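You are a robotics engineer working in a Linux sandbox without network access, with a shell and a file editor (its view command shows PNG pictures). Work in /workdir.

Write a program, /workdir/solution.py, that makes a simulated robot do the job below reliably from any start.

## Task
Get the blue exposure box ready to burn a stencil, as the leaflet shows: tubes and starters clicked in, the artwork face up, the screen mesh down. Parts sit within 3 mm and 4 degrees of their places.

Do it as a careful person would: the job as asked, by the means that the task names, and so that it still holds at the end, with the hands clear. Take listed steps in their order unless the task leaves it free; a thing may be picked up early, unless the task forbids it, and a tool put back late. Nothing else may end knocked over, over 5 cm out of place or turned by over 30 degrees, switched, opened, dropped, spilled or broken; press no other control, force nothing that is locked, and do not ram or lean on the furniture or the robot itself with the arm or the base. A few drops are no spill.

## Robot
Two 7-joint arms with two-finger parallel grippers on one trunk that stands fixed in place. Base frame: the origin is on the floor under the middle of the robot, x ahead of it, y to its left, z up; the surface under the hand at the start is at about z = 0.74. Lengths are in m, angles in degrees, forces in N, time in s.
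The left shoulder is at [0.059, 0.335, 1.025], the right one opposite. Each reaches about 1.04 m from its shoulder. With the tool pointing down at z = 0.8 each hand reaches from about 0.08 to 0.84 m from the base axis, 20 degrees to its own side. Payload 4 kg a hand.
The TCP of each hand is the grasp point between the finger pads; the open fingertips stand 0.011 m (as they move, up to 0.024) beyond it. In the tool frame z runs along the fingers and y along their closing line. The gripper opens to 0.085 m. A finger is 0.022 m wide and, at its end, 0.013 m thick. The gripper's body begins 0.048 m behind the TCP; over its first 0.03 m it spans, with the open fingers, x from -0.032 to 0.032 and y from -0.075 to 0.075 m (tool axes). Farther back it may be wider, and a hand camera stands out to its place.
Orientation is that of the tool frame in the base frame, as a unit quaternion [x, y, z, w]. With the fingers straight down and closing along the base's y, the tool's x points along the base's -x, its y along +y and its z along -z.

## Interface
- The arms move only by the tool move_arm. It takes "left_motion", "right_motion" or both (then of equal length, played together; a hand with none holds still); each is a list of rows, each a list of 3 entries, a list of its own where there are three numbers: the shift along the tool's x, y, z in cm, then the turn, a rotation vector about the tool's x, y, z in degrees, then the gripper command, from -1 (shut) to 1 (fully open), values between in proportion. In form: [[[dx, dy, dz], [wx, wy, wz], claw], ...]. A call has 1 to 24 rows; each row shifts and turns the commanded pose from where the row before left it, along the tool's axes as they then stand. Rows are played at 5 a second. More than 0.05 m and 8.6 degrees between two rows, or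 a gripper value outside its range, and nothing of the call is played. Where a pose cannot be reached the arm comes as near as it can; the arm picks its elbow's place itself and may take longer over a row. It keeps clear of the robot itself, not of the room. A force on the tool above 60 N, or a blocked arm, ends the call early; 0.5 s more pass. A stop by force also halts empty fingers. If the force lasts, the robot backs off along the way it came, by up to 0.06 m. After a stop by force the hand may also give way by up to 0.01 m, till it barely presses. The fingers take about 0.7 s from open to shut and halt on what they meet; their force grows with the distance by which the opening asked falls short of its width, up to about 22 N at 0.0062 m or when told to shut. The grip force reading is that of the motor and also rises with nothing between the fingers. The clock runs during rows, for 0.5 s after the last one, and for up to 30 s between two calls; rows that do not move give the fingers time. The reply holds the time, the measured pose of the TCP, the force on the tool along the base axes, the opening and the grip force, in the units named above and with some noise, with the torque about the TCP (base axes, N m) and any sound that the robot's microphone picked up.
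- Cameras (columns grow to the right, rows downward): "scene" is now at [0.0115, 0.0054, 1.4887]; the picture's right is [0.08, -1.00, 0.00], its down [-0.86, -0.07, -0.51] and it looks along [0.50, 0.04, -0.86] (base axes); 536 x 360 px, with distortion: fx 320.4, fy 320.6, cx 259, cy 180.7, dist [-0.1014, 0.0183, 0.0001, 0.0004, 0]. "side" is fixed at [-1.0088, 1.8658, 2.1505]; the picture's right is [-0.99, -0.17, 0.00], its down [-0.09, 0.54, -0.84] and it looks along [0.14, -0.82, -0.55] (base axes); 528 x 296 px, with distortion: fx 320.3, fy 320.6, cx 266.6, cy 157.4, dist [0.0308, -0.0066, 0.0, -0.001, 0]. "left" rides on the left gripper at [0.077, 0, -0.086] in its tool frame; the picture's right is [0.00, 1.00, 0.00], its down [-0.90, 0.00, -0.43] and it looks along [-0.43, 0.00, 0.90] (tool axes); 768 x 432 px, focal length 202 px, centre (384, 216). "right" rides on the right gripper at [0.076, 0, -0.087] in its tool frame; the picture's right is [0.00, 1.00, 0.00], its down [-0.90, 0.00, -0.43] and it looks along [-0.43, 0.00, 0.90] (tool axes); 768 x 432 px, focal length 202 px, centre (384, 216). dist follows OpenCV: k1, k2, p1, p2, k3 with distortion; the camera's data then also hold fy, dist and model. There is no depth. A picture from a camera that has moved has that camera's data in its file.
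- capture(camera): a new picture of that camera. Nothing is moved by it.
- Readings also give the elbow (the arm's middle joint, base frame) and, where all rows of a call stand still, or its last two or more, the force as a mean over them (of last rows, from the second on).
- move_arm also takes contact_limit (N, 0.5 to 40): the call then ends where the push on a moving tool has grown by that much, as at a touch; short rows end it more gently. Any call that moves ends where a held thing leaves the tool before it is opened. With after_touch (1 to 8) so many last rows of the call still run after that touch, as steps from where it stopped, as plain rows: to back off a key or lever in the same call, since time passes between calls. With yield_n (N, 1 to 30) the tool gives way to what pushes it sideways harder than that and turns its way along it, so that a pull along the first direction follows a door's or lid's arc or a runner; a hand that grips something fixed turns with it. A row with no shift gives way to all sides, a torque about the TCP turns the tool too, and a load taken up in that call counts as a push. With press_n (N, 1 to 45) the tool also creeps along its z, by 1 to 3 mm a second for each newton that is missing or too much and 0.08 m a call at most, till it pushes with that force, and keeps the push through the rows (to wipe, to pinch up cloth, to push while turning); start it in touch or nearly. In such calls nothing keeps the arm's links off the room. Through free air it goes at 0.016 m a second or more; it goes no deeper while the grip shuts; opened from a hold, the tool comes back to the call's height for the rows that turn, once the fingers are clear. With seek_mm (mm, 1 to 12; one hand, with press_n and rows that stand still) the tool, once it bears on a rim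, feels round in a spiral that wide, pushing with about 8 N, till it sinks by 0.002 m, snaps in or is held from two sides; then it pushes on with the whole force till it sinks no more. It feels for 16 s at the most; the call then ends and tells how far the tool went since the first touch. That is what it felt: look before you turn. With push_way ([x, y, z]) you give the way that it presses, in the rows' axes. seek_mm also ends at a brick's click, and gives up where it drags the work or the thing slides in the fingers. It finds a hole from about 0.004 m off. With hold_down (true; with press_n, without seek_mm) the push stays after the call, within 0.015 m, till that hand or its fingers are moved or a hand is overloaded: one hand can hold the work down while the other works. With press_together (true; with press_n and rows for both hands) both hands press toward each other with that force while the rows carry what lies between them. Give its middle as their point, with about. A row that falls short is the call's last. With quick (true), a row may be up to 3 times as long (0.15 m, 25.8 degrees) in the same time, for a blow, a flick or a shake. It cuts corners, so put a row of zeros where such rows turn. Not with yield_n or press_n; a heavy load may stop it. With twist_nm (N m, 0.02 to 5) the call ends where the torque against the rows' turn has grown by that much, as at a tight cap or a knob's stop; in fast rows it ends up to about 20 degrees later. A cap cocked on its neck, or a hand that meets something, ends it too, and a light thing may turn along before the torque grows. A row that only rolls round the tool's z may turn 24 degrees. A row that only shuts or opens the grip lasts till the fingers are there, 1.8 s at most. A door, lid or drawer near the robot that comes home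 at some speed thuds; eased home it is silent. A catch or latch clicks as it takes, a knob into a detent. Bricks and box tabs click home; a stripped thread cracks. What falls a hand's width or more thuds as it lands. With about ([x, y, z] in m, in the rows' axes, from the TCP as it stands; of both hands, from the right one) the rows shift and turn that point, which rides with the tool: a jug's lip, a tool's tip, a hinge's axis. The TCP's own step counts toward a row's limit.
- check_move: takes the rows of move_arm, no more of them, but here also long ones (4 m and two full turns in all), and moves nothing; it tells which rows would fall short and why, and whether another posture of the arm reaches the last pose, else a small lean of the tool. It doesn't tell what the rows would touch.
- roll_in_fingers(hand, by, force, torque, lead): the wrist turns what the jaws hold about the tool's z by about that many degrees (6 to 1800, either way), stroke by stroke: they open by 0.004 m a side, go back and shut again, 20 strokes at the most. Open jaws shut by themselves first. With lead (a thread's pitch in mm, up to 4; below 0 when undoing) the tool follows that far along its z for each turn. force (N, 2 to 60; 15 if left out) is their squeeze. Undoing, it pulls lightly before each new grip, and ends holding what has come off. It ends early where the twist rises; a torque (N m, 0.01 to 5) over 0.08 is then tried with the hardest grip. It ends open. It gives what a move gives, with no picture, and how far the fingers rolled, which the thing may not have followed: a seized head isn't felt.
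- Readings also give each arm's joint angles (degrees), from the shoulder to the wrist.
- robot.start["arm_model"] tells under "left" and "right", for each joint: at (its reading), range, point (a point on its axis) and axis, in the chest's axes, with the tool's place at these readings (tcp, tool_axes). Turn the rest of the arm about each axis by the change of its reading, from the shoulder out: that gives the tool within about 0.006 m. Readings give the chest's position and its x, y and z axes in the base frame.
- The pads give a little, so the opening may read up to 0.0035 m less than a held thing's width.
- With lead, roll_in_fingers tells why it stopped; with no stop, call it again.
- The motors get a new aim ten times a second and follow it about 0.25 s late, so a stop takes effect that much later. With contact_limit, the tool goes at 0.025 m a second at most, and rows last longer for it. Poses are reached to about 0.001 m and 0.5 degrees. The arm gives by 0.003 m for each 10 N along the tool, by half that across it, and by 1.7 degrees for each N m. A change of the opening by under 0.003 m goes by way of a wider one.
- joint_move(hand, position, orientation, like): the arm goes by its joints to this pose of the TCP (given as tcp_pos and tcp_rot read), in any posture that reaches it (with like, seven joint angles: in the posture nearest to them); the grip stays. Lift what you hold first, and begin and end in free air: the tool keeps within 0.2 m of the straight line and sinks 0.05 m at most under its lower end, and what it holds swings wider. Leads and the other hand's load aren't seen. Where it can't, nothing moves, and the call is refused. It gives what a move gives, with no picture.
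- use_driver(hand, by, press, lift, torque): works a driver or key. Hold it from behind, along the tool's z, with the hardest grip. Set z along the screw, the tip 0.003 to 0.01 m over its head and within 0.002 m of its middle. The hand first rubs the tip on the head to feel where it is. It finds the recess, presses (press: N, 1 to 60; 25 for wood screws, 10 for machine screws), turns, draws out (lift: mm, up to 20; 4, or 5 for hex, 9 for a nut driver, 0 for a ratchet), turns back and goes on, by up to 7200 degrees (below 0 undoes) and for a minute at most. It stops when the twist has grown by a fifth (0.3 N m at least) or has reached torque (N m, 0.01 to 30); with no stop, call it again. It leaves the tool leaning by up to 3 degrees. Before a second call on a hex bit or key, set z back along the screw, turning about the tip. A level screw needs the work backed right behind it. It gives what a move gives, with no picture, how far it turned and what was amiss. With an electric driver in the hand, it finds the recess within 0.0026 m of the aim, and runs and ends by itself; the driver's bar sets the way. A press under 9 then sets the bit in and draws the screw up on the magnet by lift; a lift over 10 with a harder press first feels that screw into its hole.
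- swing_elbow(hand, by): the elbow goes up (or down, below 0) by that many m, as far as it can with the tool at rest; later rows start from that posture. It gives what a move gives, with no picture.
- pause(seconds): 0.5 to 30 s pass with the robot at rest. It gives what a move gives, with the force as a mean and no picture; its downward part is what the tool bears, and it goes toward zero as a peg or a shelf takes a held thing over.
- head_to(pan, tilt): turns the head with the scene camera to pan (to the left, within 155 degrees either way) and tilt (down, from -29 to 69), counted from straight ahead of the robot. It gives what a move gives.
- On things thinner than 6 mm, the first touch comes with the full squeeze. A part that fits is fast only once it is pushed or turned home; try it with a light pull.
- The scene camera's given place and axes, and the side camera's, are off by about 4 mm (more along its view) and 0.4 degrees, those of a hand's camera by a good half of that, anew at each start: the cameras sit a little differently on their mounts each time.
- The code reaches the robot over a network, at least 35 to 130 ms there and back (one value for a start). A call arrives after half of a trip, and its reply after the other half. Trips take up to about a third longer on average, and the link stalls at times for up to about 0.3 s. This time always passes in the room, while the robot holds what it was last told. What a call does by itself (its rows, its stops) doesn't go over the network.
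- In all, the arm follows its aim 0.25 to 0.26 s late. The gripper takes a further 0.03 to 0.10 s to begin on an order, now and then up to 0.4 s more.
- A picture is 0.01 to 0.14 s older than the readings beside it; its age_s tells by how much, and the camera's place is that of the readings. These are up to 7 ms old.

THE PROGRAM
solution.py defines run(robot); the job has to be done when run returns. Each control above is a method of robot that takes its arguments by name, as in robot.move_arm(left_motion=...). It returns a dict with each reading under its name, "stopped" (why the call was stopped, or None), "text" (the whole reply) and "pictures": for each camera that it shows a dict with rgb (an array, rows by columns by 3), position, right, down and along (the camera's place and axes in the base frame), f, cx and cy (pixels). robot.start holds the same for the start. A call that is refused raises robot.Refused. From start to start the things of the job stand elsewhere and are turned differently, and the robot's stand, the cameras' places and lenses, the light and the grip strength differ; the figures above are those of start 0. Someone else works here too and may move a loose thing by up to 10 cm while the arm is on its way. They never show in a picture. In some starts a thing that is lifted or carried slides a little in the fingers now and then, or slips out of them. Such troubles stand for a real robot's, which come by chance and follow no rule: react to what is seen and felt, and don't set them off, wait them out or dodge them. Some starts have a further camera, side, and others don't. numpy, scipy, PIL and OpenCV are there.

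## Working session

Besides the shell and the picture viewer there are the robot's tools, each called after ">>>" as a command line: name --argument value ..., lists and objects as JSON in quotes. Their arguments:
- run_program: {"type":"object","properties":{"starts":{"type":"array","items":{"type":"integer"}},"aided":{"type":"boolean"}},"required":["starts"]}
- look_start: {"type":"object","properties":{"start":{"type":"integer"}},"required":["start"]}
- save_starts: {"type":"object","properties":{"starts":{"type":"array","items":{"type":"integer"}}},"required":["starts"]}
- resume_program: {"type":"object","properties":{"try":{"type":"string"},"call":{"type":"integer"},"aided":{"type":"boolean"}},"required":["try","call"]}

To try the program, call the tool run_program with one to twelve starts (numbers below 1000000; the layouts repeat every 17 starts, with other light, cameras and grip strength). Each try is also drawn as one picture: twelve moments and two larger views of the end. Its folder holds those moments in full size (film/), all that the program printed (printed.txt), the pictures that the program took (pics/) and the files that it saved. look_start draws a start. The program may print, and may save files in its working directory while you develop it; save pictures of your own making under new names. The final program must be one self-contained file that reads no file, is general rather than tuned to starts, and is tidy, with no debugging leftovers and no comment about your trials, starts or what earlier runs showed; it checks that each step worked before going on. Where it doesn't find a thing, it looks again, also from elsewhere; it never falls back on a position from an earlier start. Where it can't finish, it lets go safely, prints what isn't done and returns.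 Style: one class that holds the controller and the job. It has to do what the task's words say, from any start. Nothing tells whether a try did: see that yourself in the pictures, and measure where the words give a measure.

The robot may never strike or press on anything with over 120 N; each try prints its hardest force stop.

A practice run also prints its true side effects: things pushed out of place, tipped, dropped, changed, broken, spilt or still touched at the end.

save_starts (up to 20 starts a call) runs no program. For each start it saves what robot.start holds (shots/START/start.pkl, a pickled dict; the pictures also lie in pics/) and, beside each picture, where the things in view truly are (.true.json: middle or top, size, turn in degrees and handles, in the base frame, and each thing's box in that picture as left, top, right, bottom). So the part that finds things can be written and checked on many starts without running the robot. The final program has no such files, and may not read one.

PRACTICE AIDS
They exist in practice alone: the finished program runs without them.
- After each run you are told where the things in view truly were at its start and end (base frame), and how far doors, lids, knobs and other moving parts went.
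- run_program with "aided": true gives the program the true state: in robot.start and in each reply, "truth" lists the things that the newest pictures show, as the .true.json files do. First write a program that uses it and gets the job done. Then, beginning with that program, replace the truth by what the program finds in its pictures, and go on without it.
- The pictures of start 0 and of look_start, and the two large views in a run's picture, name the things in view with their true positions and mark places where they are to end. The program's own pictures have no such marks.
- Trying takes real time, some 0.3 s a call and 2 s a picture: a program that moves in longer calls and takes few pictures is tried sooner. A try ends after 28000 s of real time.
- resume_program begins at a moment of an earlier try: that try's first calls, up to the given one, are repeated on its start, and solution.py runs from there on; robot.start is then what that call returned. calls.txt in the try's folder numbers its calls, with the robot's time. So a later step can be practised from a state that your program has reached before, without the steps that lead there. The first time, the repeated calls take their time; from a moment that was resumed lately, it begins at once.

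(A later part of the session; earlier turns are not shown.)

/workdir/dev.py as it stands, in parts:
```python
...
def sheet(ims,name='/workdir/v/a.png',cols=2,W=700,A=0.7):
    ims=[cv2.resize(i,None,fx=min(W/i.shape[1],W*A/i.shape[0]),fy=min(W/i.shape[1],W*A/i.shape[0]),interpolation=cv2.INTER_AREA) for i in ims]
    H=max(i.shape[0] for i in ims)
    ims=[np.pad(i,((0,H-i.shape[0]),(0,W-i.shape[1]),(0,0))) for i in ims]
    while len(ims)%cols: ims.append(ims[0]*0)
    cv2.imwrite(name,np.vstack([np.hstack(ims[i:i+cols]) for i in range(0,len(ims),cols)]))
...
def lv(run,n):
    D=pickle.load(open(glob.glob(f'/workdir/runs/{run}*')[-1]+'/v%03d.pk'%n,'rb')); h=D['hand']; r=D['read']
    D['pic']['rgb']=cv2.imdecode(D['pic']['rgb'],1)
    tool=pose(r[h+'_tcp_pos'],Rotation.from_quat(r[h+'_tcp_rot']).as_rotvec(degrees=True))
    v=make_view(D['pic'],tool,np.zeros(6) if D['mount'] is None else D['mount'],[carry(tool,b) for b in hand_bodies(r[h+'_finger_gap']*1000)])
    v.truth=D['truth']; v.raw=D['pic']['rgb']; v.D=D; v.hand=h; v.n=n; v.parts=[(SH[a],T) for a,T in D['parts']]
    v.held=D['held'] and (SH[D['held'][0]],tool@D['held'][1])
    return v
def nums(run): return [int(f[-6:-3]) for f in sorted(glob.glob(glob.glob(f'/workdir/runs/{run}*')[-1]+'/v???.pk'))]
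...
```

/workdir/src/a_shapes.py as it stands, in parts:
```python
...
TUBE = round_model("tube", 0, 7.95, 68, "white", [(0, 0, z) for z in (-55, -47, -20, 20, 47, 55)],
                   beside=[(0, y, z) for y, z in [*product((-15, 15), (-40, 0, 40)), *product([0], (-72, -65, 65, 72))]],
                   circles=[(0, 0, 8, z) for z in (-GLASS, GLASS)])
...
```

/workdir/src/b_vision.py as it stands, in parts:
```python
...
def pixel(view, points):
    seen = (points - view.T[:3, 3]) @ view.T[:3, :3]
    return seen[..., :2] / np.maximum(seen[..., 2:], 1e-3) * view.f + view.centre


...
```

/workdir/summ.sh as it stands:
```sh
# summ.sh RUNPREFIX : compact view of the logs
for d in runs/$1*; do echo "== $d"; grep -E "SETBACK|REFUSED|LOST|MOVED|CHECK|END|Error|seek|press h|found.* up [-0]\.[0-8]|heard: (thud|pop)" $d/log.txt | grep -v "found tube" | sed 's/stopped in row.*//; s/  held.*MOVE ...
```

>>> run_program --starts '[57,58,59,60,61,62]' --aided true

```text
start 57: the program ran to its end; ended at 787 s after 414 calls; force stops 0; side effects: none; picture: runs/016_start57/film.png
truly, at the start (base frame, m): exposure box middle [0.534, 0.028, 0.771], turned 121.0 degrees; window deck middle [0.543, 0.409, 0.773], turned 70.0 degrees; artwork plate middle [0.369, 0.371, 0.761], turned -91.0 degrees; coated screen middle [0.583, -0.304, 0.767], turned 80.0 degrees; pressure pad middle [0.438, -0.219, 0.775], turned -89.0 degrees; ring weight middle [0.339, 0.108, 0.75], turned -82.0 degrees; ring weight middle [0.361, 0.179, 0.75], turned 72.0 degrees; lamp tube middle [0.336, -0.378, 0.756], turned -149.0 degrees; lamp tube middle [0.437, -0.377, 0.756], turned 99.0 degrees; lamp starter middle [0.578, -0.172, 0.766], turned 5.0 degrees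; lamp starter middle [0.633, -0.174, 0.766], turned -19.0 degrees; lamp board middle [0.474, -0.258, 0.75], turned -89.0 degrees; deck board middle [0.469, 0.369, 0.749], turned -91.0 degrees; leaflet middle [0.786, 0.022, 0.873], turned -91.0 degrees
truly, at the end (base frame, m): exposure box middle [0.534, 0.028, 0.771], turned 121.0 degrees; window deck middle [0.534, 0.028, 0.81], turned -59.0 degrees; artwork plate middle [0.534, 0.027, 0.805], turned -59.0 degrees; coated screen middle [0.534, 0.029, 0.818], turned 121.0 degrees; pressure pad middle [0.535, 0.029, 0.837], turned -59.0 degrees; ring weight middle [0.557, -0.008, 0.843], turned -57.0 degrees; ring weight middle [0.512, 0.065, 0.843], turned -44.0 degrees; lamp tube middle [0.531, 0.026, 0.774], turned 121.0 degrees; lamp tube middle [0.495, 0.004, 0.774], turned -59.0 degrees; lamp starter middle [0.55, 0.09, 0.773], turned -35.0 degrees; lamp starter middle [0.597, 0.013, 0.773], turned -48.0 degrees; deck board middle [0.469, 0.369, 0.749], turned -91.0 degrees; green t-shirt middle [0.498, 0.688, 0.766]; lamp board middle [0.474, -0.258, 0.75], turned -89.0 degrees
The box is ready.

start 58: the program ran to its end; ended at 1054 s after 512 calls; force stops 0; side effects: none; picture: runs/016_start58/film.png
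truly, at the start (base frame, m): exposure box middle [0.622, 0.041, 0.771], turned -173.0 degrees; window deck middle [0.669, 0.487, 0.773], turned 80.0 degrees; artwork plate middle [0.476, 0.403, 0.761], turned -88.0 degrees; coated screen middle [0.659, -0.21, 0.768], turned -90.0 degrees; pressure pad middle [0.527, -0.17, 0.775], turned -90.0 degrees; ring weight middle [0.43, 0.508, 0.758], turned 38.0 degrees; ring weight middle [0.515, 0.186, 0.75], turned 6.0 degrees; lamp tube middle [0.431, -0.024, 0.752], turned -77.0 degrees; lamp tube middle [0.536, -0.342, 0.756], turned -71.0 degrees; lamp starter middle [0.451, -0.255, 0.766], turned 51.0 degrees; lamp starter middle [0.416, -0.38, 0.758], turned 129.0 degrees; lamp board middle [0.562, -0.21, 0.75], turned -90.0 degrees; deck board middle [0.576, 0.406, 0.749], turned -88.0 degrees
truly, at the end (base frame, m): exposure box middle [0.622, 0.041, 0.771], turned -173.0 degrees; window deck middle [0.622, 0.042, 0.81], turned 7.0 degrees; artwork plate middle [0.622, 0.041, 0.805], turned 7.0 degrees; coated screen middle [0.623, 0.042, 0.818], turned -173.0 degrees; pressure pad middle [0.622, 0.041, 0.837], turned -174.0 degrees; ring weight middle [0.58, 0.037, 0.843], turned 29.0 degrees; ring weight middle [0.665, 0.046, 0.843], turned -29.0 degrees; lamp tube middle [0.627, -0.004, 0.775], turned 7.0 degrees; deck board middle [0.576, 0.406, 0.749], turned -88.0 degrees; lamp board middle [0.562, -0.21, 0.75], turned -90.0 degrees; green t-shirt middle [0.598, 0.738, 0.766]
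The box is ready.

start 59: the program ran to its end; ended at 837 s after 339 calls; force stops 0; side effects: none; picture: runs/016_start59/film.png
truly, at the start (base frame, m): exposure box middle [0.573, 0.107, 0.771], turned -19.0 degrees; window deck middle [0.666, 0.497, 0.768], turned -20.0 degrees; artwork plate middle [0.423, 0.434, 0.761], turned -91.0 degrees; coated screen middle [0.667, -0.258, 0.768], turned 76.0 degrees; pressure pad middle [0.477, -0.17, 0.775], turned -90.0 degrees; ring weight middle [0.346, 0.343, 0.756], turned -111.0 degrees; ring weight middle [0.434, 0.612, 0.75], turned -25.0 degrees; lamp tube middle [0.373, -0.384, 0.748], turned 175.0 degrees; lamp tube middle [0.584, -0.057, 0.748], turned 179.0 degrees; lamp starter middle [0.557, -0.209, 0.766], turned -78.0 degrees; lamp starter middle [0.546, -0.337, 0.766], turned 109.0 degrees; lamp board middle [0.512, -0.21, 0.75], turned -90.0 degrees; deck board middle [0.523, 0.433, 0.749], turned -91.0 degrees; leaflet middle [0.858, 0.119, 0.873], turned -96.0 degrees
truly, at the end (base frame, m): exposure box middle [0.573, 0.107, 0.771], turned -19.0 degrees; window deck middle [0.666, 0.497, 0.768], turned -20.0 degrees; artwork plate middle [0.423, 0.434, 0.761], turned -91.0 degrees; coated screen middle [0.667, -0.258, 0.768], turned 76.0 degrees; pressure pad middle [0.477, -0.17, 0.775], turned -90.0 degrees; ring weight middle [0.346, 0.343, 0.756], turned -111.0 degrees; ring weight middle [0.434, 0.612, 0.75], turned -25.0 degrees; lamp tube middle [0.588, 0.15, 0.774], turned 161.0 degrees; lamp tube middle [0.584, -0.057, 0.748], turned 179.0 degrees; lamp starter middle [0.557, -0.209, 0.766], turned -78.0 degrees; lamp starter middle [0.546, -0.337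, 0.766], turned 109.0 degrees; deck board middle [0.523, 0.433, 0.749], turned -91.0 degrees; lamp board middle [0.512, -0.21, 0.75], turned -90.0 degrees; green t-shirt middle [0.548, 0.738, 0.766]
Not done: tube, starter, starter, deck, artwork, screen, pad, weight, weight (the tube couldn't be gripped).

start 60: the program ran to its end; ended at 858 s after 456 calls; force stops 0; side effects: none; picture: runs/016_start60/film.png
truly, at the start (base frame, m): exposure box middle [0.506, 0.077, 0.771], turned 82.0 degrees; window deck middle [0.68, 0.44, 0.769], turned 3.0 degrees; artwork plate middle [0.462, 0.36, 0.761], turned -90.0 degrees; coated screen middle [0.708, -0.272, 0.768], turned -152.0 degrees; pressure pad middle [0.527, -0.22, 0.775], turned -90.0 degrees; ring weight middle [0.465, 0.542, 0.75], turned 148.0 degrees; ring weight middle [0.714, 0.155, 0.75], turned -14.0 degrees; lamp tube middle [0.524, -0.093, 0.748], turned -168.0 degrees; lamp tube middle [0.521, -0.426, 0.753], turned 99.0 degrees; lamp starter middle [0.447, -0.469, 0.758], turned -43.0 degrees; lamp starter middle [0.38, -0.12, 0.758], turned -98.0 degrees; deck board middle [0.562, 0.36, 0.749], turned -90.0 degrees; lamp board middle [0.562, -0.26, 0.75], turned -90.0 degrees
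truly, at the end (base frame, m): exposure box middle [0.506, 0.077, 0.771], turned 82.0 degrees; window deck middle [0.506, 0.078, 0.81], turned -98.0 degrees; artwork plate middle [0.505, 0.078, 0.805], turned -98.0 degrees; coated screen middle [0.505, 0.078, 0.818], turned -98.0 degrees; pressure pad middle [0.505, 0.078, 0.837], turned -98.0 degrees; ring weight middle [0.498, 0.036, 0.843], turned -76.0 degrees; ring weight middle [0.511, 0.12, 0.843], turned -138.0 degrees; deck board middle [0.562, 0.36, 0.749], turned -90.0 degrees; lamp board middle [0.562, -0.26, 0.75], turned -90.0 degrees; green t-shirt middle [0.598, 0.688, 0.766]
The box is ready.

start 61: the program ran to its end; ended at 852 s after 368 calls; force stops 0; side effects: none; picture: runs/016_start61/film.png
truly, at the start (base frame, m): exposure box middle [0.507, 0.025, 0.771], turned 146.0 degrees; window deck middle [0.57, 0.386, 0.771], turned -12.0 degrees; artwork plate middle [0.357, 0.358, 0.761], turned -92.0 degrees; coated screen middle [0.634, -0.312, 0.767], turned -151.0 degrees; pressure pad middle [0.427, -0.22, 0.775], turned -90.0 degrees; ring weight middle [0.456, 0.54, 0.75], turned 38.0 degrees; ring weight middle [0.318, 0.112, 0.75], turned -102.0 degrees; lamp tube middle [0.309, -0.22, 0.76], turned -90.0 degrees; lamp tube middle [0.599, -0.183, 0.756], turned 174.0 degrees; lamp starter middle [0.45, -0.339, 0.766], turned -66.0 degrees; lamp starter middle [0.39, -0.487, 0.758], turned 26.0 degrees; lamp board middle [0.462, -0.26, 0.75], turned -90.0 degrees; leaflet middle [0.809, 0.025, 0.873], turned -90.0 degrees; deck board middle [0.457, 0.354, 0.749], turned -92.0 degrees
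truly, at the end (base frame, m): exposure box middle [0.507, 0.025, 0.771], turned 146.0 degrees; window deck middle [0.57, 0.386, 0.771], turned -12.0 degrees; artwork plate middle [0.357, 0.358, 0.761], turned -92.0 degrees; coated screen middle [0.634, -0.312, 0.767], turned -151.0 degrees; pressure pad middle [0.426, -0.22, 0.775], turned -90.0 degrees; ring weight middle [0.456, 0.54, 0.75], turned 38.0 degrees; ring weight middle [0.318, 0.112, 0.75], turned -102.0 degrees; lamp tube middle [0.481, -0.012, 0.774], turned 146.0 degrees; lamp tube middle [0.521, 0.04, 0.763], turned 92.0 degrees; lamp starter middle [0.449, -0.339, 0.766], turned -66.0 degrees; lamp starter middle [0.39, -0.487, 0.758], turned 26.0 degrees; deck board middle [0.457, 0.354, 0.749], turned -92.0 degrees; lamp board middle [0.461, -0.26, 0.75], turned -90.0 degrees; green t-shirt middle [0.498, 0.688, 0.766]
Not done: tube, starter, starter, deck, artwork, screen, pad, weight, weight (no tube was found that a hand can take to its seat).

start 62: the program ran to its end; ended at 831 s after 428 calls; force stops 0; side effects: none; picture: runs/016_start62/film.png
truly, at the start (base frame, m): exposure box middle [0.575, -0.072, 0.771], turned -95.0 degrees; window deck middle [0.607, 0.333, 0.773], turned -150.0 degrees; artwork plate middle [0.428, 0.28, 0.761], turned -89.0 degrees; coated screen middle [0.553, -0.504, 0.76], turned -152.0 degrees; pressure pad middle [0.48, -0.323, 0.775], turned -89.0 degrees; ring weight middle [0.401, 0.018, 0.75], turned 45.0 degrees; ring weight middle [0.366, 0.384, 0.758], turned -107.0 degrees; lamp tube middle [0.394, -0.134, 0.748], turned -108.0 degrees; lamp tube middle [0.406, -0.299, 0.76], turned -86.0 degrees; lamp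 starter middle [0.316, -0.485, 0.758], turned 25.0 degrees; lamp starter middle [0.363, -0.389, 0.766], turned -26.0 degrees; lamp board middle [0.516, -0.362, 0.75], turned -89.0 degrees; deck board middle [0.528, 0.282, 0.749], turned -89.0 degrees
truly, at the end (base frame, m): exposure box middle [0.575, -0.072, 0.771], turned -95.0 degrees; window deck middle [0.575, -0.072, 0.81], turned 85.0 degrees; artwork plate middle [0.575, -0.071, 0.805], turned 85.0 degrees; coated screen middle [0.575, -0.072, 0.818], turned -95.0 degrees; pressure pad middle [0.575, -0.072, 0.837], turned 85.0 degrees; ring weight middle [0.572, -0.114, 0.843], turned 9.0 degrees; ring weight middle [0.579, -0.029, 0.843], turned 123.0 degrees; lamp tube middle [0.621, -0.076, 0.774], turned -96.0 degrees; lamp tube middle [0.579, -0.072, 0.774], turned 85.0 degrees; green t-shirt middle [0.548, 0.588, 0.766]; lamp board middle [0.516, -0.362, 0.75], turned -89.0 degrees; deck board middle [0.528, 0.282, 0.749], turned -89.0 degrees
The box is ready.
```

```bash
cd /workdir; sh summ.sh 016; sed -n '/CHECK tube/,$p' runs/016_start59/log.txt | head -70 | cut -c1-170
```

```text
== runs/016_start57
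 tub0.6/0.8
111     > {} heard: pop F [0.0, 0.9, 0.2]
 tub0.6/0.4 sta1.2/0.0 sta0.3/0.0 dec0.5/0.0 art1.3/0.0 scr0.6/0.1
312  MOVED [0.3 -0.3 -0.1|-0.5 1.3 0.6] 314 true-prior(-1.4 0.2 -0.0) tilt 0
 pad2.0/2.4
352  MOVED [0.0 -0.1 -0.0|-0.1 0.6 -0.2] 100 true-prior(0.1 0.2 0.3) tilt 0
 wei1.9/0.0
391  press h 1.7
 wei1.2/0.0
414 END real 1271 s, sim 787.4
== runs/016_start58
 tub0.3/0.9 tub0.3/1.3 sta1.9/0.0 sta1.4/0.0 dec0.5/0.0
265  MOVED [0.1 -0.4 0.1|0.6 0.1 2.6] 272 true-prior(0.9 0.3 3.3) tilt 0
 art1.1/0.0 scr0.8/0.1 pad2.2/2.1
371     > {} heard: thud / 
371 LOST at [0.48 0.35 0.91] gap 0.0
371 SETBACK the weight slipped out of the fingers
392 LOST at [0.51 0.26 0.92] gap 0.0
392 SETBACK the weight slipped out of the fingers
 wei1.1/0.0
459 SETBACK the weight isn't where it was
 wei0.8/0.0
512 END real 1754 s, sim 1054.1
== runs/016_start59
 84  MOVED [0.0 0.2 0.2|-0.1 0.1 -0.6] 122 true-prior(1.9 0.1 -0.1) tilt 8
 tub2.1/0.9
156 SETBACK the tube couldn't be gripped
219 SETBACK the tube couldn't be gripped
279 SETBACK the tube couldn't be gripped
336 SETBACK the tube couldn't be gripped
339 END real 1233 s, sim 836.5
== runs/016_start60
 tub1.3/1.0
 98  MOVED [0.0 0.1 0.3|-0.0 -0.2 -1.1] 125 true-prior(1.5 -0.1 -1.4) tilt 2
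100  MOVED [0.0 0.3 0.1|0.3 0.1 0.2] 123 true-prior(1.6 0.8 -0.0) tilt 2
 tub1.1/0.3 sta0.9/0.0 sta0.9/1.8
194 LOST at [0.5  0.16 0.85] gap 0.0
194 SETBACK the deck slipped out of the fingers
 dec0.5/0.0 art0.6/0.0
307  press h 2.7
 scr0.7/0.0
352  press h 1.0
 pad1.9/0.0
403  press h 1.3
 wei1.1/0.0 wei0.9/0.0
456 END real 1415 s, sim 858.4
== runs/016_start61
 tub0.8/0.3
146 SETBACK the tube couldn't be gripped
212 SETBACK the tube couldn't be gripped
265  MOVED [-0.3 -0.7 -0.3|1.8 0.1 4.3] 103 true-prior(2.6 0.1 5.1) tilt 29
280 LOST at [ 0.47 -0.01  0.9 ] gap 0.1
280 SETBACK the tube slipped out of the fingers
366 SETBACK no tube was found that a hand can take to its seat
368 END real 1393 s, sim 851.6
== runs/016_start62
 tub1.3/0.6 tub1.0/0.8 sta0.7/0.0 sta0.9/2.6 dec0.5/0.0 art0.6/0.0 scr0.2/0.0
338  MOVED [0.3 -1.9 0.4|-0.3 1.2 -0.7] 309 true-prior(-0.8 -0.5 0.7) tilt 1
 pad1.4/0.2 wei1.2/0.0
409  MOVED [-0.1 0.1 -0.0|-0.3 1.3 6.4] 107 true-prior(1.0 -0.2 5.9) tilt 0
412  MOVED [-0.1 -0.0 -0.0|0.0 -0.0 4.9] 105 true-prior(1.6 -1.5 5.4) tilt 0
 wei1.0/0.0
428 END real 1384 s, sim 831.2
100 CHECK tube 2.1 mm 0.9 deg [-0.7  0.7 -1.9] [-0.7  0.7] True
100 plan tube left 7.1 [-0.02  0.   -0.03] gc 3.9 tilt 13 roll 34
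107  confirm tube 0.61 306 [0.7 -0.9 0.9|-1.2 -1.0 0.1] e(0.2 -0.3 1.4)
107 plan tube left 9.3 [-0.02  0.   -0.03] gc 3.9 tilt 15 roll 33
109  confirm tube 0.62 457 [-0.0 0.0 0.1|0.1 -0.1 0.1] e(0.3 -0.4 1.4)
113     > {'contact_limit': 4} stopped in row 8 (left hand): the force on the tool changed by as much as was asked; the commanded pose now li F [-0.2, 0.8, 0.5]
113  at grip True [-0.0 -0.2 -0.1|0.5 -0.9 -6.6]
114 plan tube right 7.8 [-0.02  0.    0.03] gc 2.1 tilt 15 roll -31
121  confirm tube 0.51 274 [1.0 -1.0 -1.3|-0.6 0.4 -2.0] e(-1.7 0.2 1.8)
121 plan tube right 9.0 [-0.02  0.    0.03] gc 3.6 tilt 7 roll -31
123  confirm tube 0.54 410 [-0.1 -0.1 -0.0|0.0 -0.1 0.1] e(-1.7 0.1 1.8)
127     > {'contact_limit': 4} stopped in row 9 (right hand): the force on the tool changed by as much as was asked; the commanded pose now l F [0.2, -0.5, 0.9]
127  at grip True [-0.2 -0.2 -0.1|0.4 -0.7 -7.0]
128 plan tube left 16.6 [-0.02  0.    0.02] gc 1.9 tilt 27 roll 35
135  confirm tube 0.59 278 [-0.8 0.8 0.9|1.6 0.6 1.6] e(-0.1 0.0 0.2)
135 plan tube left 28.0 [-0.02  0.    0.02] gc 1.9 tilt 26 roll 35
137  confirm tube 0.60 412 [-0.2 0.2 0.0|0.2 0.1 0.1] e(0.1 0.0 -0.0)
141     > {'contact_limit': 4} stopped in row 7 (left hand): the force on the tool changed by as much as was asked; the commanded pose now li F [0.9, 0.4, 0.4]
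141  at grip True [0.2 0.1 0.0|-0.4 -0.4 -8.4]
142 plan tube right 38.3 [-0.02  0.   -0.02] gc 0.8 tilt 14 roll -27
149  confirm tube 0.66 304 [-0.1 0.1 20.5|-1.5 -0.1 -0.6] e(-0.6 0.5 1.4)
149 plan tube right 33.9 [-0.02  0.   -0.02] gc 0.8 tilt 13 roll -28
151  confirm tube 0.66 455 [-0.1 0.5 -0.0|1.1 0.0 -0.6] e(-1.1 0.5 0.4)
155     > {'contact_limit': 4} stopped in row 9 (right hand): the force on the tool changed by as much as was asked; the commanded pose now l F [0.0, 0.4, 0.7]
155  at grip True [-0.1 0.1 0.1|-0.6 -0.7 -6.9]
156 SETBACK the tube couldn't be gripped
164 found tube 0.52 [ 0.58 -0.06  0.75] up 0.00 e(-1.2 0.1 -1.2)
164 plan tube left 54.6 [-0.02  0.    0.02] gc 0.8 tilt 12 roll 36
171  confirm tube 0.63 272 [-1.0 2.3 -3.7|0.3 -0.1 1.5] e(0.3 -0.2 -1.4)
171 plan tube left 57.1 [-0.02  0.    0.01] gc 0.4 tilt 7 roll 36
173  confirm tube 0.65 425 [0.7 -1.5 -0.1|-0.7 -0.3 -0.3] e(0.1 -0.1 -0.7)
176     > {'contact_limit': 4} stopped in row 9 (left hand): the force on the tool changed by as much as was asked; the commanded pose now li F [0.5, 0.7, 0.4]
176  at grip True [0.0 0.1 -0.0|-0.0 -0.0 -7.0]
177 plan tube right 54.7 [-0.02  0.    0.  ] gc 0.4 tilt 13 roll -30
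184  confirm tube 0.55 276 [-0.9 0.2 -9.6|-0.3 1.6 -1.6] e(-1.4 1.5 -1.3)
184 plan tube right 52.3 [-0.02  0.    0.04] gc 5.0 tilt 23 roll -32
186  confirm tube 0.57 411 [1.1 -0.5 -0.0|-0.5 -1.4 -0.0] e(-1.4 0.7 0.1)
190     > {'contact_limit': 4} stopped in row 8 (right hand): the force on the tool changed by as much as was asked; the commanded pose now l F [0.2, 0.4, -0.2]
190  at grip True [-0.2 -0.1 -0.2|-0.2 -0.7 -6.8]
191 plan tube left 57.3 [-0.02  0.    0.  ] gc 0.4 tilt 12 roll 36
194 joint_move [ -7.   6.   9. 100.  -1.  74.  72.]
199  confirm tube 0.63 276 [-1.3 1.4 -19.0|2.1 0.8 1.5] e(0.1 -0.1 -2.1)
199 plan tube left 60.4 [-0.02  0.    0.  ] gc 0.4 tilt 12 roll 35
201  confirm tube 0.64 412 [-0.0 0.0 0.0|0.1 0.1 0.0] e(0.1 -0.1 -2.2)
204     > {'contact_limit': 4} stopped in row 8 (left hand): the force on the tool changed by as much as was asked; the commanded pose now li F [-0.8, 1.2, 1.6]
204  at grip True [-0.1 -0.1 0.1|-0.1 -0.2 -7.6]
205 plan tube right 57.1 [-0.02  0.    0.  ] gc 0.0 tilt 16 roll -29
212  confirm tube 0.56 304 [2.8 -1.4 0.1|-1.9 -2.9 -1.3] e(-1.0 0.1 1.3)
212 plan tube right 52.0 [-0.02  0.   -0.02] gc 1.9 tilt 24 roll -26
214  confirm tube 0.55 455 [-1.1 0.2 -0.0|0.1 1.2 -0.4] e(-1.4 0.7 0.1)
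218     > {'contact_limit': 4} stopped in row 8 (right hand): the force on the tool changed by as much as was asked; the commanded pose now l F [-1.0, -0.2, 0.9]
218  at grip True [0.1 -0.0 0.4|0.5 -0.8 -8.3]
219 SETBACK the tube couldn't be gripped
227 found tube 0.53 [ 0.58 -0.06  0.75] up -0.00 e(-0.8 0.0 -1.0)
227 plan tube left 60.4 [-0.02  0.    0.02] gc 0.8 tilt 12 roll 36
234  confirm tube 0.64 276 [-1.0 2.7 0.4|1.2 0.3 1.3] e(0.4 -0.2 -2.2)
234 plan tube left 63.4 [-0.02  0.    0.02] gc 0.8 tilt 10 roll 36
236  confirm tube 0.62 410 [0.3 -1.9 0.0|-0.9 -0.4 -0.2] e(0.3 -0.2 -1.3)
239     > {'contact_limit': 4} stopped in row 8 (left hand): the force on the tool changed by as much as was asked; the commanded pose now li F [-0.9, 1.1, 0.1]
239  at grip True [-0.1 -0.1 -0.1|-1.0 -0.5 -6.9]
240 plan tube right 59.8 [-0.02  0.    0.  ] gc 0.0 tilt 12 roll -29
247  confirm tube 0.57 305 [1.5 -1.7 -0.6|-2.3 -0.8 -1.5] e(-1.1 0.2 1.2)
247 plan tube right 62.8 [-0.02  0.    0.  ] gc 0.0 tilt 11 roll -29
249  confirm tube 0.58 458 [-0.2 0.1 0.0|0.1 0.0 -0.1] e(-1.2 0.1 1.1)
253     > {'contact_limit': 4} stopped in row 8 (right hand): the force on the tool changed by as much as was asked; the commanded pose now l F [-0.1, -1.1, 0.9]
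253  at grip True [0.3 0.2 0.2|0.3 0.2 -8.1]
254 plan tube right 63.2 [-0.02  0.   -0.01] gc 0.4 tilt 11 roll -28
258  confirm tube 0.55 305 [0.4 -0.4 -0.6|-0.9 -0.5 0.5] e(-0.7 0.0 2.1)
258 plan tube right 65.9 [-0.02  0.   -0.04] gc 3.9 tilt 15 roll -26
260  confirm tube 0.56 458 [-0.8 0.7 0.1|1.0 0.9 -0.4] e(-1.0 0.5 0.9)
```

```bash
cd /workdir && sed -n '/CHECK tube/,$p' runs/016_start61/log.txt | grep -v "confirm tube" | sed 's/stopped in row.*now l/../' | cut -c1-150
```

```text
 94 CHECK tube 0.8 mm 0.3 deg [-0.4  0.1 -0.7] [-0.4  0.1] True
 94 plan tube right 4.6 [-0.02  0.    0.03] gc 3.6 tilt 3 roll -23
 98 plan tube right 7.7 [-0.02  0.    0.03] gc 3.6 tilt 6 roll -23
104     > {'contact_limit': 4} .. F [0.5, -0.5, -0.4]
104  at grip True [-0.1 -0.1 -0.2|0.1 0.3 -8.9]
105 plan tube right 10.8 [-0.02  0.   -0.02] gc 1.8 tilt 2 roll -21
109 plan tube right 13.4 [-0.02  0.   -0.02] gc 1.8 tilt 2 roll -21
115     > {'contact_limit': 4} .. F [-0.9, 0.2, 0.4]
115  at grip True [0.0 0.4 0.0|-0.5 0.0 -6.8]
116 plan tube left 12.3 [-0.02  0.    0.02] gc 0.8 tilt 13 roll 39
123 plan tube left 20.5 [-0.02  0.   -0.02] gc 1.9 tilt 26 roll -142
130     > {'contact_limit': 4} ..i F [0.3, -0.8, 1.7]
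130  at grip True [0.3 0.0 -0.2|-1.1 -0.3 -9.4]
131 plan tube right 37.6 [-0.02  0.    0.04] gc 5.0 tilt 24 roll 160
138 plan tube right 45.6 [-0.02  0.   -0.01] gc 3.2 tilt 24 roll -21
145     > {'contact_limit': 4} .. F [-1.1, 0.3, 0.8]
145  at grip True [-0.2 0.1 0.2|0.5 0.8 -6.8]
146 SETBACK the tube couldn't be gripped
154 found tube 0.54 [ 0.6  -0.18  0.76] up 0.00 e(-0.8 0.0 -0.2)
154 plan tube left 53.8 [-0.02  0.    0.  ] gc 0.4 tilt 13 roll 39
157 joint_move [-10.   6.   6.  99.  -0.  74.  72.]
162 plan tube left 56.8 [-0.02  0.    0.  ] gc 0.4 tilt 12 roll 39
168     > {'contact_limit': 4} ..i F [0.0, -0.2, 1.9]
168  at grip True [-0.0 -0.3 0.2|1.3 0.1 -6.3]
169 plan tube right 55.4 [-0.02  0.    0.  ] gc 0.0 tilt 2 roll -22
176 plan tube right 58.4 [-0.02  0.    0.  ] gc 0.0 tilt 2 roll -22
182     > {'contact_limit': 4} .. F [0.0, -0.2, 0.1]
182  at grip True [-0.3 0.2 -0.1|-0.5 -0.1 -7.1]
183 plan tube left 57.2 [-0.02  0.    0.02] gc 0.8 tilt 13 roll 39
190 plan tube left 60.2 [-0.02  0.    0.02] gc 0.8 tilt 13 roll 39
196     > {'contact_limit': 4} ..i F [0.0, 0.7, 0.2]
196  at grip True [-0.2 0.2 0.2|-0.2 0.6 -5.5]
197 plan tube right 58.9 [-0.02  0.   -0.01] gc 0.4 tilt 3 roll -21
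204 plan tube right 59.8 [-0.02  0.   -0.03] gc 5.0 tilt 24 roll 159
211     > {'contact_limit': 4} .. F [-0.7, -1.5, 0.1]
211  at grip True [0.2 -0.2 0.0|0.4 -0.5 -8.7]
212 SETBACK the tube couldn't be gripped
219 found tube 0.54 [ 0.6  -0.18  0.76] up 0.00 e(-0.9 -0.1 -0.4)
219 plan tube left 60.3 [-0.02  0.   -0.01] gc 0.8 tilt 13 roll 38
226 plan tube left 63.3 [-0.02  0.   -0.01] gc 0.8 tilt 13 roll 38
232     > {'contact_limit': 4} .. F [0.4, 0.2, 0.4]
232  at grip True [-0.2 0.2 0.0|-0.6 0.8 -5.0]
233 plan tube right 61.9 [-0.02  0.   -0.01] gc 0.4 tilt 3 roll -21
240 plan tube right 61.3 [-0.02  0.   -0.04] gc 3.9 tilt 12 roll -20
246     > {'contact_limit': 4} stopped in row 10 (right hand): the force on the tool changed by as much as was asked; the commanded pose now  F [0.3, 
246  at grip True [-0.0 -0.1 -0.0|-0.4 0.0 -4.4]
247 plan tube left 64.1 [-0.02  0.    0.01] gc 0.4 tilt 8 roll 39
254 plan tube left 66.7 [-0.02  0.    0.01] gc 0.4 tilt 9 roll 39
260  at grip False [-0.1 0.3 -0.2|1.1 1.0 -2.0]
262  gap 15.0
265   held 0.39 [-0.0 -0.0 -0.7|1.6 0.0 0.1] | 0.57 0.75 MOVED [-0.3 -0.7 -0.3|1.8 0.1 4.3] 103 true-prior(2.6 0.1 5.1) tilt 29
267   held 0.63 [0.0 -0.0 0.0|0.0 -0.1 -0.0] | 0.63 0.63  102 true-prior(1.0 -0.3 0.9) tilt 29
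267  confirm box 0.80 1924 [0.0 -0.0 0.2|0.2 -0.5 0.2] e(-0.7 1.0 0.4)
270   held 0.64 [-0.0 -0.4 0.1|0.1 0.1 -0.1] | 0.62 0.67  102 true-prior(1.0 -0.2 1.3) tilt 29
270  confirm box 0.81 2691 [-0.0 -0.0 -0.0|-0.0 -0.0 0.1] e(-0.6 1.0 0.4)
274  hover [0.0 -0.2 0.1|0.1 -0.6 1.0] tilt 1 roll 0
275     > {'contact_limit': 4} ..i F [-0.8, 0.2, -0.4]
275  down True False h 18.5 [0.0 -0.2 0.1|1.3 0.3 -18.6]
276   held 0.68 [0.0 -0.1 0.2|-0.0 -0.1 -0.1] | 0.69 0.69  107 true-prior(1.6 0.0 1.0) tilt 29
276  in seat 18.6 mm 0.2 deg h 18.6
279   held 0.69 [0.0 0.0 0.3|-0.2 -0.1 -0.0] | 0.70 0.71  99 true-prior(0.7 -0.4 1.2) tilt 29
280     > {} stopped in row 7 (left hand): the held thing left the tool; the commanded pose is now the measured one F [-2.4, -3.0, -1.2]
280 LOST at [ 0.47 -0.01  0.9 ] gap 0.1
280 SETBACK the tube slipped out of the fingers
313 stack box 0.78 e(-0.7 0.5 -0.1)
313 found deck 0.75 [0.57 0.39 0.76] up 1.00 e(-0.8 1.2 -0.2)
313 found screen 0.87 [ 0.63 -0.31  0.76] up 0.98 e(-1.3 -0.6 -0.8)
313 found pad 0.83 [ 0.42 -0.22  0.75] up 1.00 e(-1.2 -0.2 0.6)
313 found artwork 0.82 [0.36 0.36 0.76] up 1.00 e(-0.5 0.0 0.9)
313 found weight 0.82 [0.32 0.11 0.75] up 1.00 e(-1.4 -0.2 -0.5)
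313 found weight 0.76 [0.46 0.54 0.75] up 1.00 e(-0.4 0.2 0.3)
313 found starter 0.83 [ 0.39 -0.49  0.76] up 1.00 e(-2.3 -1.2 -0.5)
313 found starter 0.72 [ 0.45 -0.34  0.77] up 1.00 e(-2.1 -0.8 -0.9)
328 joint_move [-16.  10.  12.  94.  -2.  76.  73.]
340 stack box 0.76 e(-0.9 0.4 -0.5)
340 found deck 0.75 [0.57 0.39 0.76] up 1.00 e(-0.6 1.3 -0.2)
340 found screen 0.87 [ 0.63 -0.31  0.76] up 0.98 e(-1.1 -0.5 -0.7)
340 found pad 0.83 [ 0.42 -0.22  0.75] up 1.00 e(-1.2 -0.3 0.6)
340 found artwork 0.82 [0.36 0.36 0.76] up 1.00 e(-0.4 0.1 0.9)
340 found weight 0.80 [0.32 0.11 0.75] up 1.00 e(-0.6 -0.2 -0.0)
340 found weight 0.76 [0.46 0.54 0.75] up 1.00 e(-0.3 0.5 0.4)
340 found starter 0.82 [ 0.39 -0.49  0.76] up 1.00 e(-1.7 -0.5 -0.0)
340 found starter 0.73 [ 0.45 -0.34  0.77] up 1.00 e(-1.7 -0.3 -0.5)
366 stack box 0.76 e(-0.9 0.3 -0.5)
366 found deck 0.76 [0.57 0.39 0.76] up 1.00 e(-0.6 1.2 -0.3)
366 found screen 0.87 [ 0.63 -0.31  0.76] up 0.98 e(-1.1 -0.5 -0.7)
366 found pad 0.84 [ 0.42 -0.22  0.75] up 1.00 e(-1.1 -0.3 0.6)
366 found artwork 0.82 [0.36 0.36 0.76] up 1.00 e(-0.6 0.0 0.7)
366 found weight 0.78 [0.32 0.11 0.75] up 1.00 e(-0.6 -0.3 0.1)
366 found weight 0.76 [0.46 0.54 0.75] up 1.00 e(-0.3 0.5 0.2)
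366 found starter 0.83 [ 0.39 -0.49  0.76] up 1.00 e(-1.8 -0.9 -0.3)
366 found starter 0.73 [ 0.45 -0.34  0.77] up 1.00 e(-1.7 -0.4 -0.7)
366 SETBACK no tube was found that a hand can take to its seat
368 END real 1393 s, sim 851.6
```

View /workdir/runs/016_start61/film.png

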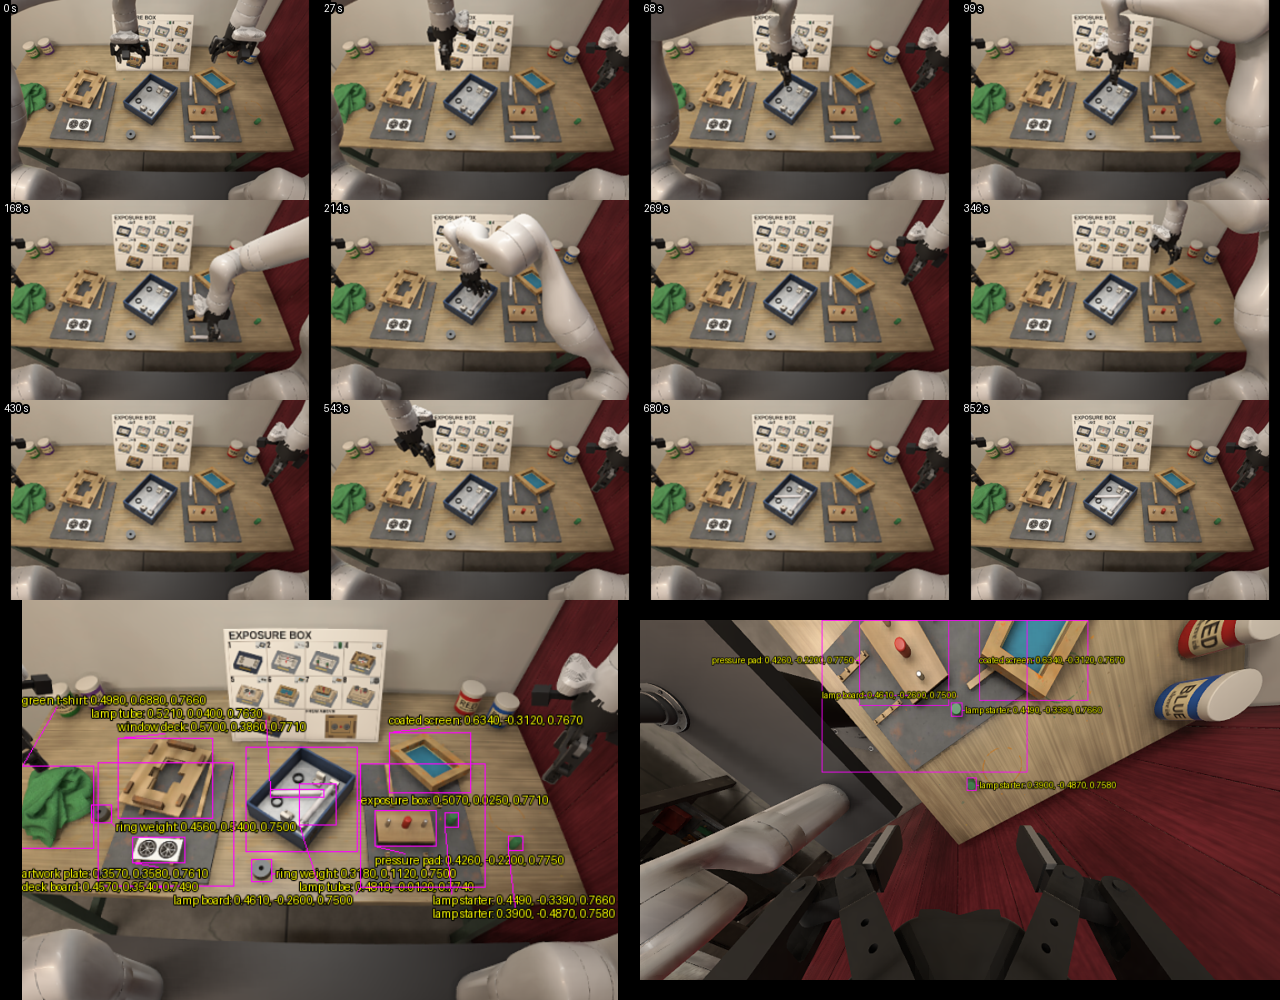

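```bash
cd /workdir && python - <<'E'
from dev import *
ims=[]
for run,ns in (('016_start61',(98,100,123,258)),('016_start59',(107,109))):
    N=nums(run)
    for n in ns:
        n=min(N,key=lambda k:abs(k-n)); v=lv(run,n)
        T=[T for s,T in v.parts[v.D['nstack']:] if s is TUBE][0]
        uv=pixel(v,T[:3,3]); x,y=uv.astype(int)
        im=v.raw[max(0,y-110):y+110,max(0,x-150):x+150,::-1]
        ims.append(cv2.resize(im,None,fx=2,fy=2,interpolation=cv2.INTER_CUBIC))
sheet(ims,cols=3,W=520)
E
```

```text
(no output)
```

View /workdir/v/a.png

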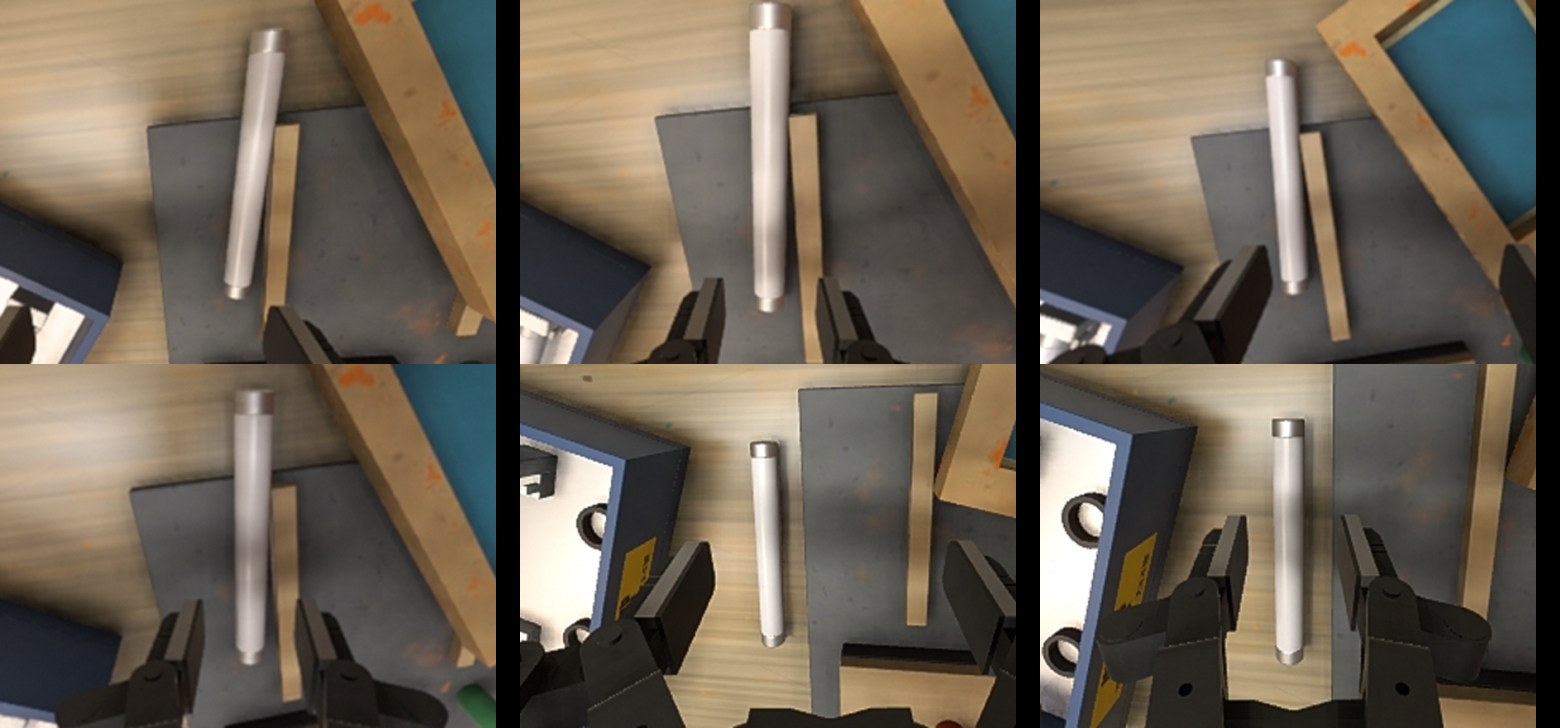

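```bash
cd /workdir && sed -n '/CHECK pad/,$p' runs/016_start58/log.txt | grep -vE "confirm (deck|screen|pad)" | sed 's/stopped in row \([0-9]*\).*now l/row \1../' | cut -c1-150 | head -60; echo; sed -n '/CHECK pad/,$p' runs/014_start41/log.txt | grep -vE "confirm (deck|screen|pad)" | sed 's/stopped in row \([0-9]*\).*now l/row \1../' | cut -c1-150 | head -40; sed -n '/CHECK starter/,$p' runs/016_start60/log.txt | grep -B12 -A12 LOST | cut -c1-150
```

```text
356 CHECK pad 2.2 mm 2.1 deg [-1.9  0.2  1.2] [-1.1  0.4] False
356 plan weight left 2.1 [0.   0.   0.01] gc 0.0 tilt 1 roll -73
362  confirm weight 0.87 360 [1.1 -0.3 5.7|-0.7 0.2 -0.2] e(-0.2 -0.3 0.3)
362 plan weight left 5.0 [0.   0.   0.01] gc 0.0 tilt 0 roll -53
364  confirm weight 0.88 539 [0.0 0.0 1.5|-0.1 -0.1 0.3] e(-0.3 -0.4 0.6)
368  at grip False [-0.1 0.1 -0.2|1.0 -0.4 -0.3]
369  gap 38.8
371     > {} heard: thud / stopped in row 13 (left hand): the held thing left the tool; the commanded pose is now the measured one F [-0.9, -0.8, 0.1]
371 LOST at [0.48 0.35 0.91] gap 0.0
371 SETBACK the weight slipped out of the fingers
378 found weight 0.92 [0.45 0.49 0.76] up 1.00 e(0.7 0.7 0.6)
378 plan weight left 5.3 [0.   0.   0.02] gc 2.0 tilt 1 roll 8
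382  confirm weight 0.90 361 [-0.6 0.0 0.7|-0.4 -0.5 -0.2] e(0.3 0.3 0.3)
382 plan weight left 8.3 [0.   0.   0.02] gc 2.0 tilt 0 roll -6
384  confirm weight 0.89 541 [-0.0 0.0 0.4|0.0 -0.0 0.0] e(0.3 0.2 0.4)
388  at grip False [-0.2 -0.1 0.1|0.4 -0.1 1.2]
390  gap 41.5
392     > {} stopped in row 15 (left hand): the held thing left the tool; the commanded pose is now the measured one F [-0.3, -3.7, 0.0]
392 LOST at [0.51 0.26 0.92] gap 0.0
392 SETBACK the weight slipped out of the fingers
399 found weight 0.77 [0.47 0.38 0.77] up 0.91 e(0.6 0.2 2.3)
399 plan weight right 7.0 [0.01 0.   0.02] gc 0.6 tilt 12 roll 85
406  confirm weight 0.86 360 [-0.3 4.9 6.7|-1.6 0.1 0.1] e(-0.5 0.1 0.6)
406 plan weight right 10.2 [0.01 0.   0.02] gc 0.6 tilt 15 roll 38
408  confirm weight 0.64 535 [-0.0 -0.0 -0.1|-0.0 -0.0 0.0] e(-0.6 0.1 0.6)
412  at grip False [0.3 -0.2 -0.0|-0.9 -0.1 0.4]
413  gap 0.0
415 plan weight left 9.4 [-0.01  0.    0.02] gc 0.6 tilt 10 roll -95
421  confirm weight 0.86 358 [-0.1 -0.3 -1.8|-0.4 1.3 -1.3] e(0.5 0.9 0.5)
421 plan weight left 12.4 [-0.01  0.    0.02] gc 0.6 tilt 10 roll -97
423  confirm weight 0.86 535 [0.0 -0.1 0.0|-0.1 0.0 0.2] e(0.4 1.0 0.7)
427  at grip False [-0.1 -0.0 0.2|-0.5 -0.1 0.1]
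428  gap 40.4
432   held 0.95 [-0.1 0.2 0.0|-1.3 0.1 0.1] | 0.11 0.95  100 true-prior(-1.6 -0.3 0.6) tilt 179
434   held 0.97 [0.1 0.2 -0.0|-1.3 -0.2 0.1] | 0.15 0.97  100 true-prior(-1.2 -0.8 1.0) tilt 178
437   held 0.91 [-0.1 0.2 0.1|-1.1 0.1 0.1] | 0.11 0.92  102 true-prior(-1.2 0.2 1.0) tilt 179
441  hover [-0.1 0.3 -0.1|0.3 -0.2 0.2] tilt 15 roll 37
442     > {'contact_limit': 4} row 18.. F [-0.1, -0.1, -1.8]
442  down True False h 0.9 [0.1 -0.2 0.3|-1.1 -0.5 -0.6]
443   held 0.86 [-0.0 0.2 0.0|-0.9 0.3 0.0] | 0.17 0.82  56 true-prior(-1.1 0.1 1.1) tilt 180
443  in seat 1.1 mm 0.2 deg h 0.9
443  centre [1.2 0.9] h 0.9
448     > {'contact_limit': 3} row 5..i F [0.5, -0.3, -1.6]
448  centre [-0.7 -0. ] h 0.9
455  confirm weight 0.92 325 [-0.2 -0.0 0.3|0.3 0.2 -0.6] e(0.3 0.0 0.4)
455 CHECK weight 1.1 mm 0.0 deg [0.9 0.3 0.7] [0.6 0. ] False
455 plan weight left 2.1 [0.   0.   0.01] gc 0.0 tilt 0 roll 97
459  confirm weight 0.08 361 [-0.0 -0.0 1.3|5.2 7.9 -0.5] e(5.1 7.7 0.1)
459 SETBACK the weight isn't where it was
467 found weight 0.84 [0.51 0.24 0.75] up 1.00 e(0.7 -0.3 1.2)
467 plan weight left 5.1 [0.   0.   0.01] gc 0.0 tilt 2 roll -49
472  confirm weight 0.85 360 [1.4 1.2 2.1|-0.6 0.5 -1.4] e(0.2 0.2 -0.3)
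472 plan weight left 8.1 [0.   0.   0.01] gc 0.0 tilt 0 roll 20
474  confirm weight 0.74 539 [-0.0 -0.0 0.0|0.0 -0.1 0.2] e(0.2 0.1 -0.1)
478     > {'contact_limit': 4} row 10.. F [0.4, 0.1, 1.0]
478  at grip True [0.1 0.0 -0.0|-0.8 0.1 -1.1]
480  gap 41.7
483   held 0.92 [0.0 -0.2 -0.0|-0.9 0.4 -0.2] | 0.94 0.95  111 true-prior(0.1 0.1 -0.7) tilt 0
485   held 0.93 [0.1 -0.2 0.0|-1.0 0.2 -0.1] | 0.92 0.93  110 true-prior(-0.5 0.4 -0.8) tilt 0
487   held 0.97 [0.0 -0.2 0.0|-0.7 0.2 -0.1] | 0.95 0.97  111 true-prior(0.5 0.4 -0.8) tilt 0

412 CHECK pad 1.2 mm 0.5 deg .0 -6.7|0.3 1.1 0.2] False
412 plan weight left 2.3 [0.   0.   0.01] gc 0.0 tilt 1 roll -48
418  confirm weight 0.86 359 [-0.6 1.2 0.4|-1.0 0.2 0.7] e(-0.6 -0.1 0.8)
418 plan weight left 2.3 [0.   0.   0.01] gc 0.0 tilt 0 roll -10
420  confirm weight 0.85 537 [-0.0 0.0 0.0|0.0 -0.0 -0.2] e(-0.6 -0.1 0.7)
424  at grip False [-0.1 -0.2 -0.2|1.0 -0.7 0.2]
425  gap 38.6
427     > {} stopped in row 7 (left hand): the held thing left the tool; the commanded pose is now the measured one F [0.4, -1.7, -0.3]
427 SETBACK the weight slipped out of the fingers
454 stack pad 0.66 e(-2.6 -0.4 4.3)
454 found weight 0.79 [0.43 0.51 0.76] e(1.0 -0.3 0.3)
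454 found weight 0.77 [0.52 0.19 0.75] e(0.7 0.5 -1.2)
454 plan weight left 2.3 [0.   0.   0.01] gc 0.0 tilt 1 roll 95
456 joint_move [ -6.   5.   4. 101.  -0.  74.  72.]
461  confirm weight 0.84 361 [0.1 0.8 -15.1|-0.3 0.7 0.0] e(0.5 0.4 0.4)
461 plan weight left 2.3 [0.   0.   0.01] gc 0.0 tilt 0 roll 65
463  confirm weight 0.82 539 [-0.0 0.0 -0.0|-0.1 -0.0 0.3] e(0.5 0.3 0.7)
467  at grip False [-0.3 0.0 -0.1|1.3 -0.8 -0.2]
468  gap 41.6
470     > {} stopped in row 8 (left hand): the held thing left the tool; the commanded pose is now the measured one F [1.4, -2.7, 0.0]
470 SETBACK the weight slipped out of the fingers
472 END real 2648 s, sim 1186.2
172   held 0.45 [-0.2 0.0 -0.0|-0.4 0.9 -0.0] | 0.35 0.62  33 true-prior(0.2 0.7 1.0) tilt 0
172  in seat 0.7 mm 0.3 deg h 0.6
179  confirm starter 0.63 234 [1.9 -0.9 0.0|0.2 0.7 -1.1] e(-1.0 0.5 -0.1)
179  confirm box 0.80 2227 [-0.0 -0.0 0.0|0.0 -0.1 -0.0] e(-1.8 0.2 0.1)
179 CHECK starter 0.9 mm 1.8 deg [-0.6  0.3 -0.6] [-0.6  0.3] True
179 plan deck left 3.7 [ 0.   -0.07  0.02] gc 0.0 tilt 6 roll -13
185  confirm deck 0.83 1524 [-0.2 -0.2 -0.0|-0.8 -0.4 -0.3] e(-0.3 0.7 -0.2)
185 plan deck left 6.7 [ 0.   -0.07  0.02] gc 0.0 tilt 6 roll -1
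187  confirm deck 0.79 2190 [0.1 -0.2 0.1|0.1 0.3 0.5] e(-0.2 0.9 0.2)
191  at grip False [-0.0 0.2 -0.0|0.2 0.6 0.5]
192  gap 38.9
194     > {} stopped in row 17 (left hand): the held thing left the tool; the commanded pose is now the measured one F [0.3, -0.6, -0.2]
194 LOST at [0.5  0.16 0.85] gap 0.0
194 SETBACK the deck slipped out of the fingers
201 found deck 0.82 [0.61 0.19 0.79] up 0.96 e(0.6 0.8 0.0)
201 plan deck left 7.4 [0.   0.07 0.02] gc 0.0 tilt 17 roll -64
206  confirm deck 0.81 1601 [-0.0 -0.1 -0.1|0.2 0.3 0.0] e(0.2 0.9 0.1)
206 plan deck left 10.4 [ 0.   -0.07  0.02] gc 0.0 tilt 17 roll -64
208  confirm deck 0.79 2264 [0.1 0.1 0.0|-0.0 -0.1 0.2] e(0.3 1.0 0.3)
212  at grip False [-0.3 -0.0 -0.1|-0.3 -0.4 0.5]
213  gap 39.0
216   held 0.68 [0.3 -0.2 0.2|0.0 0.6 0.2] | 0.64 0.68  475 true-prior(0.4 0.7 1.7) tilt 0
218   held 0.71 [0.2 -0.1 0.1|0.4 0.1 -0.0] | 0.58 0.71  468 true-prior(0.3 0.2 1.2) tilt 0
220   held 0.71 [0.2 -0.1 0.1|-0.0 -0.1 0.1] | 0.66 0.71  468 true-prior(0.1 -0.5 0.8) tilt 0
220  confirm box 0.84 1332 [0.0 -0.0 0.1|1.2 -1.8 0.2] e(0.1 1.2 0.3)
```

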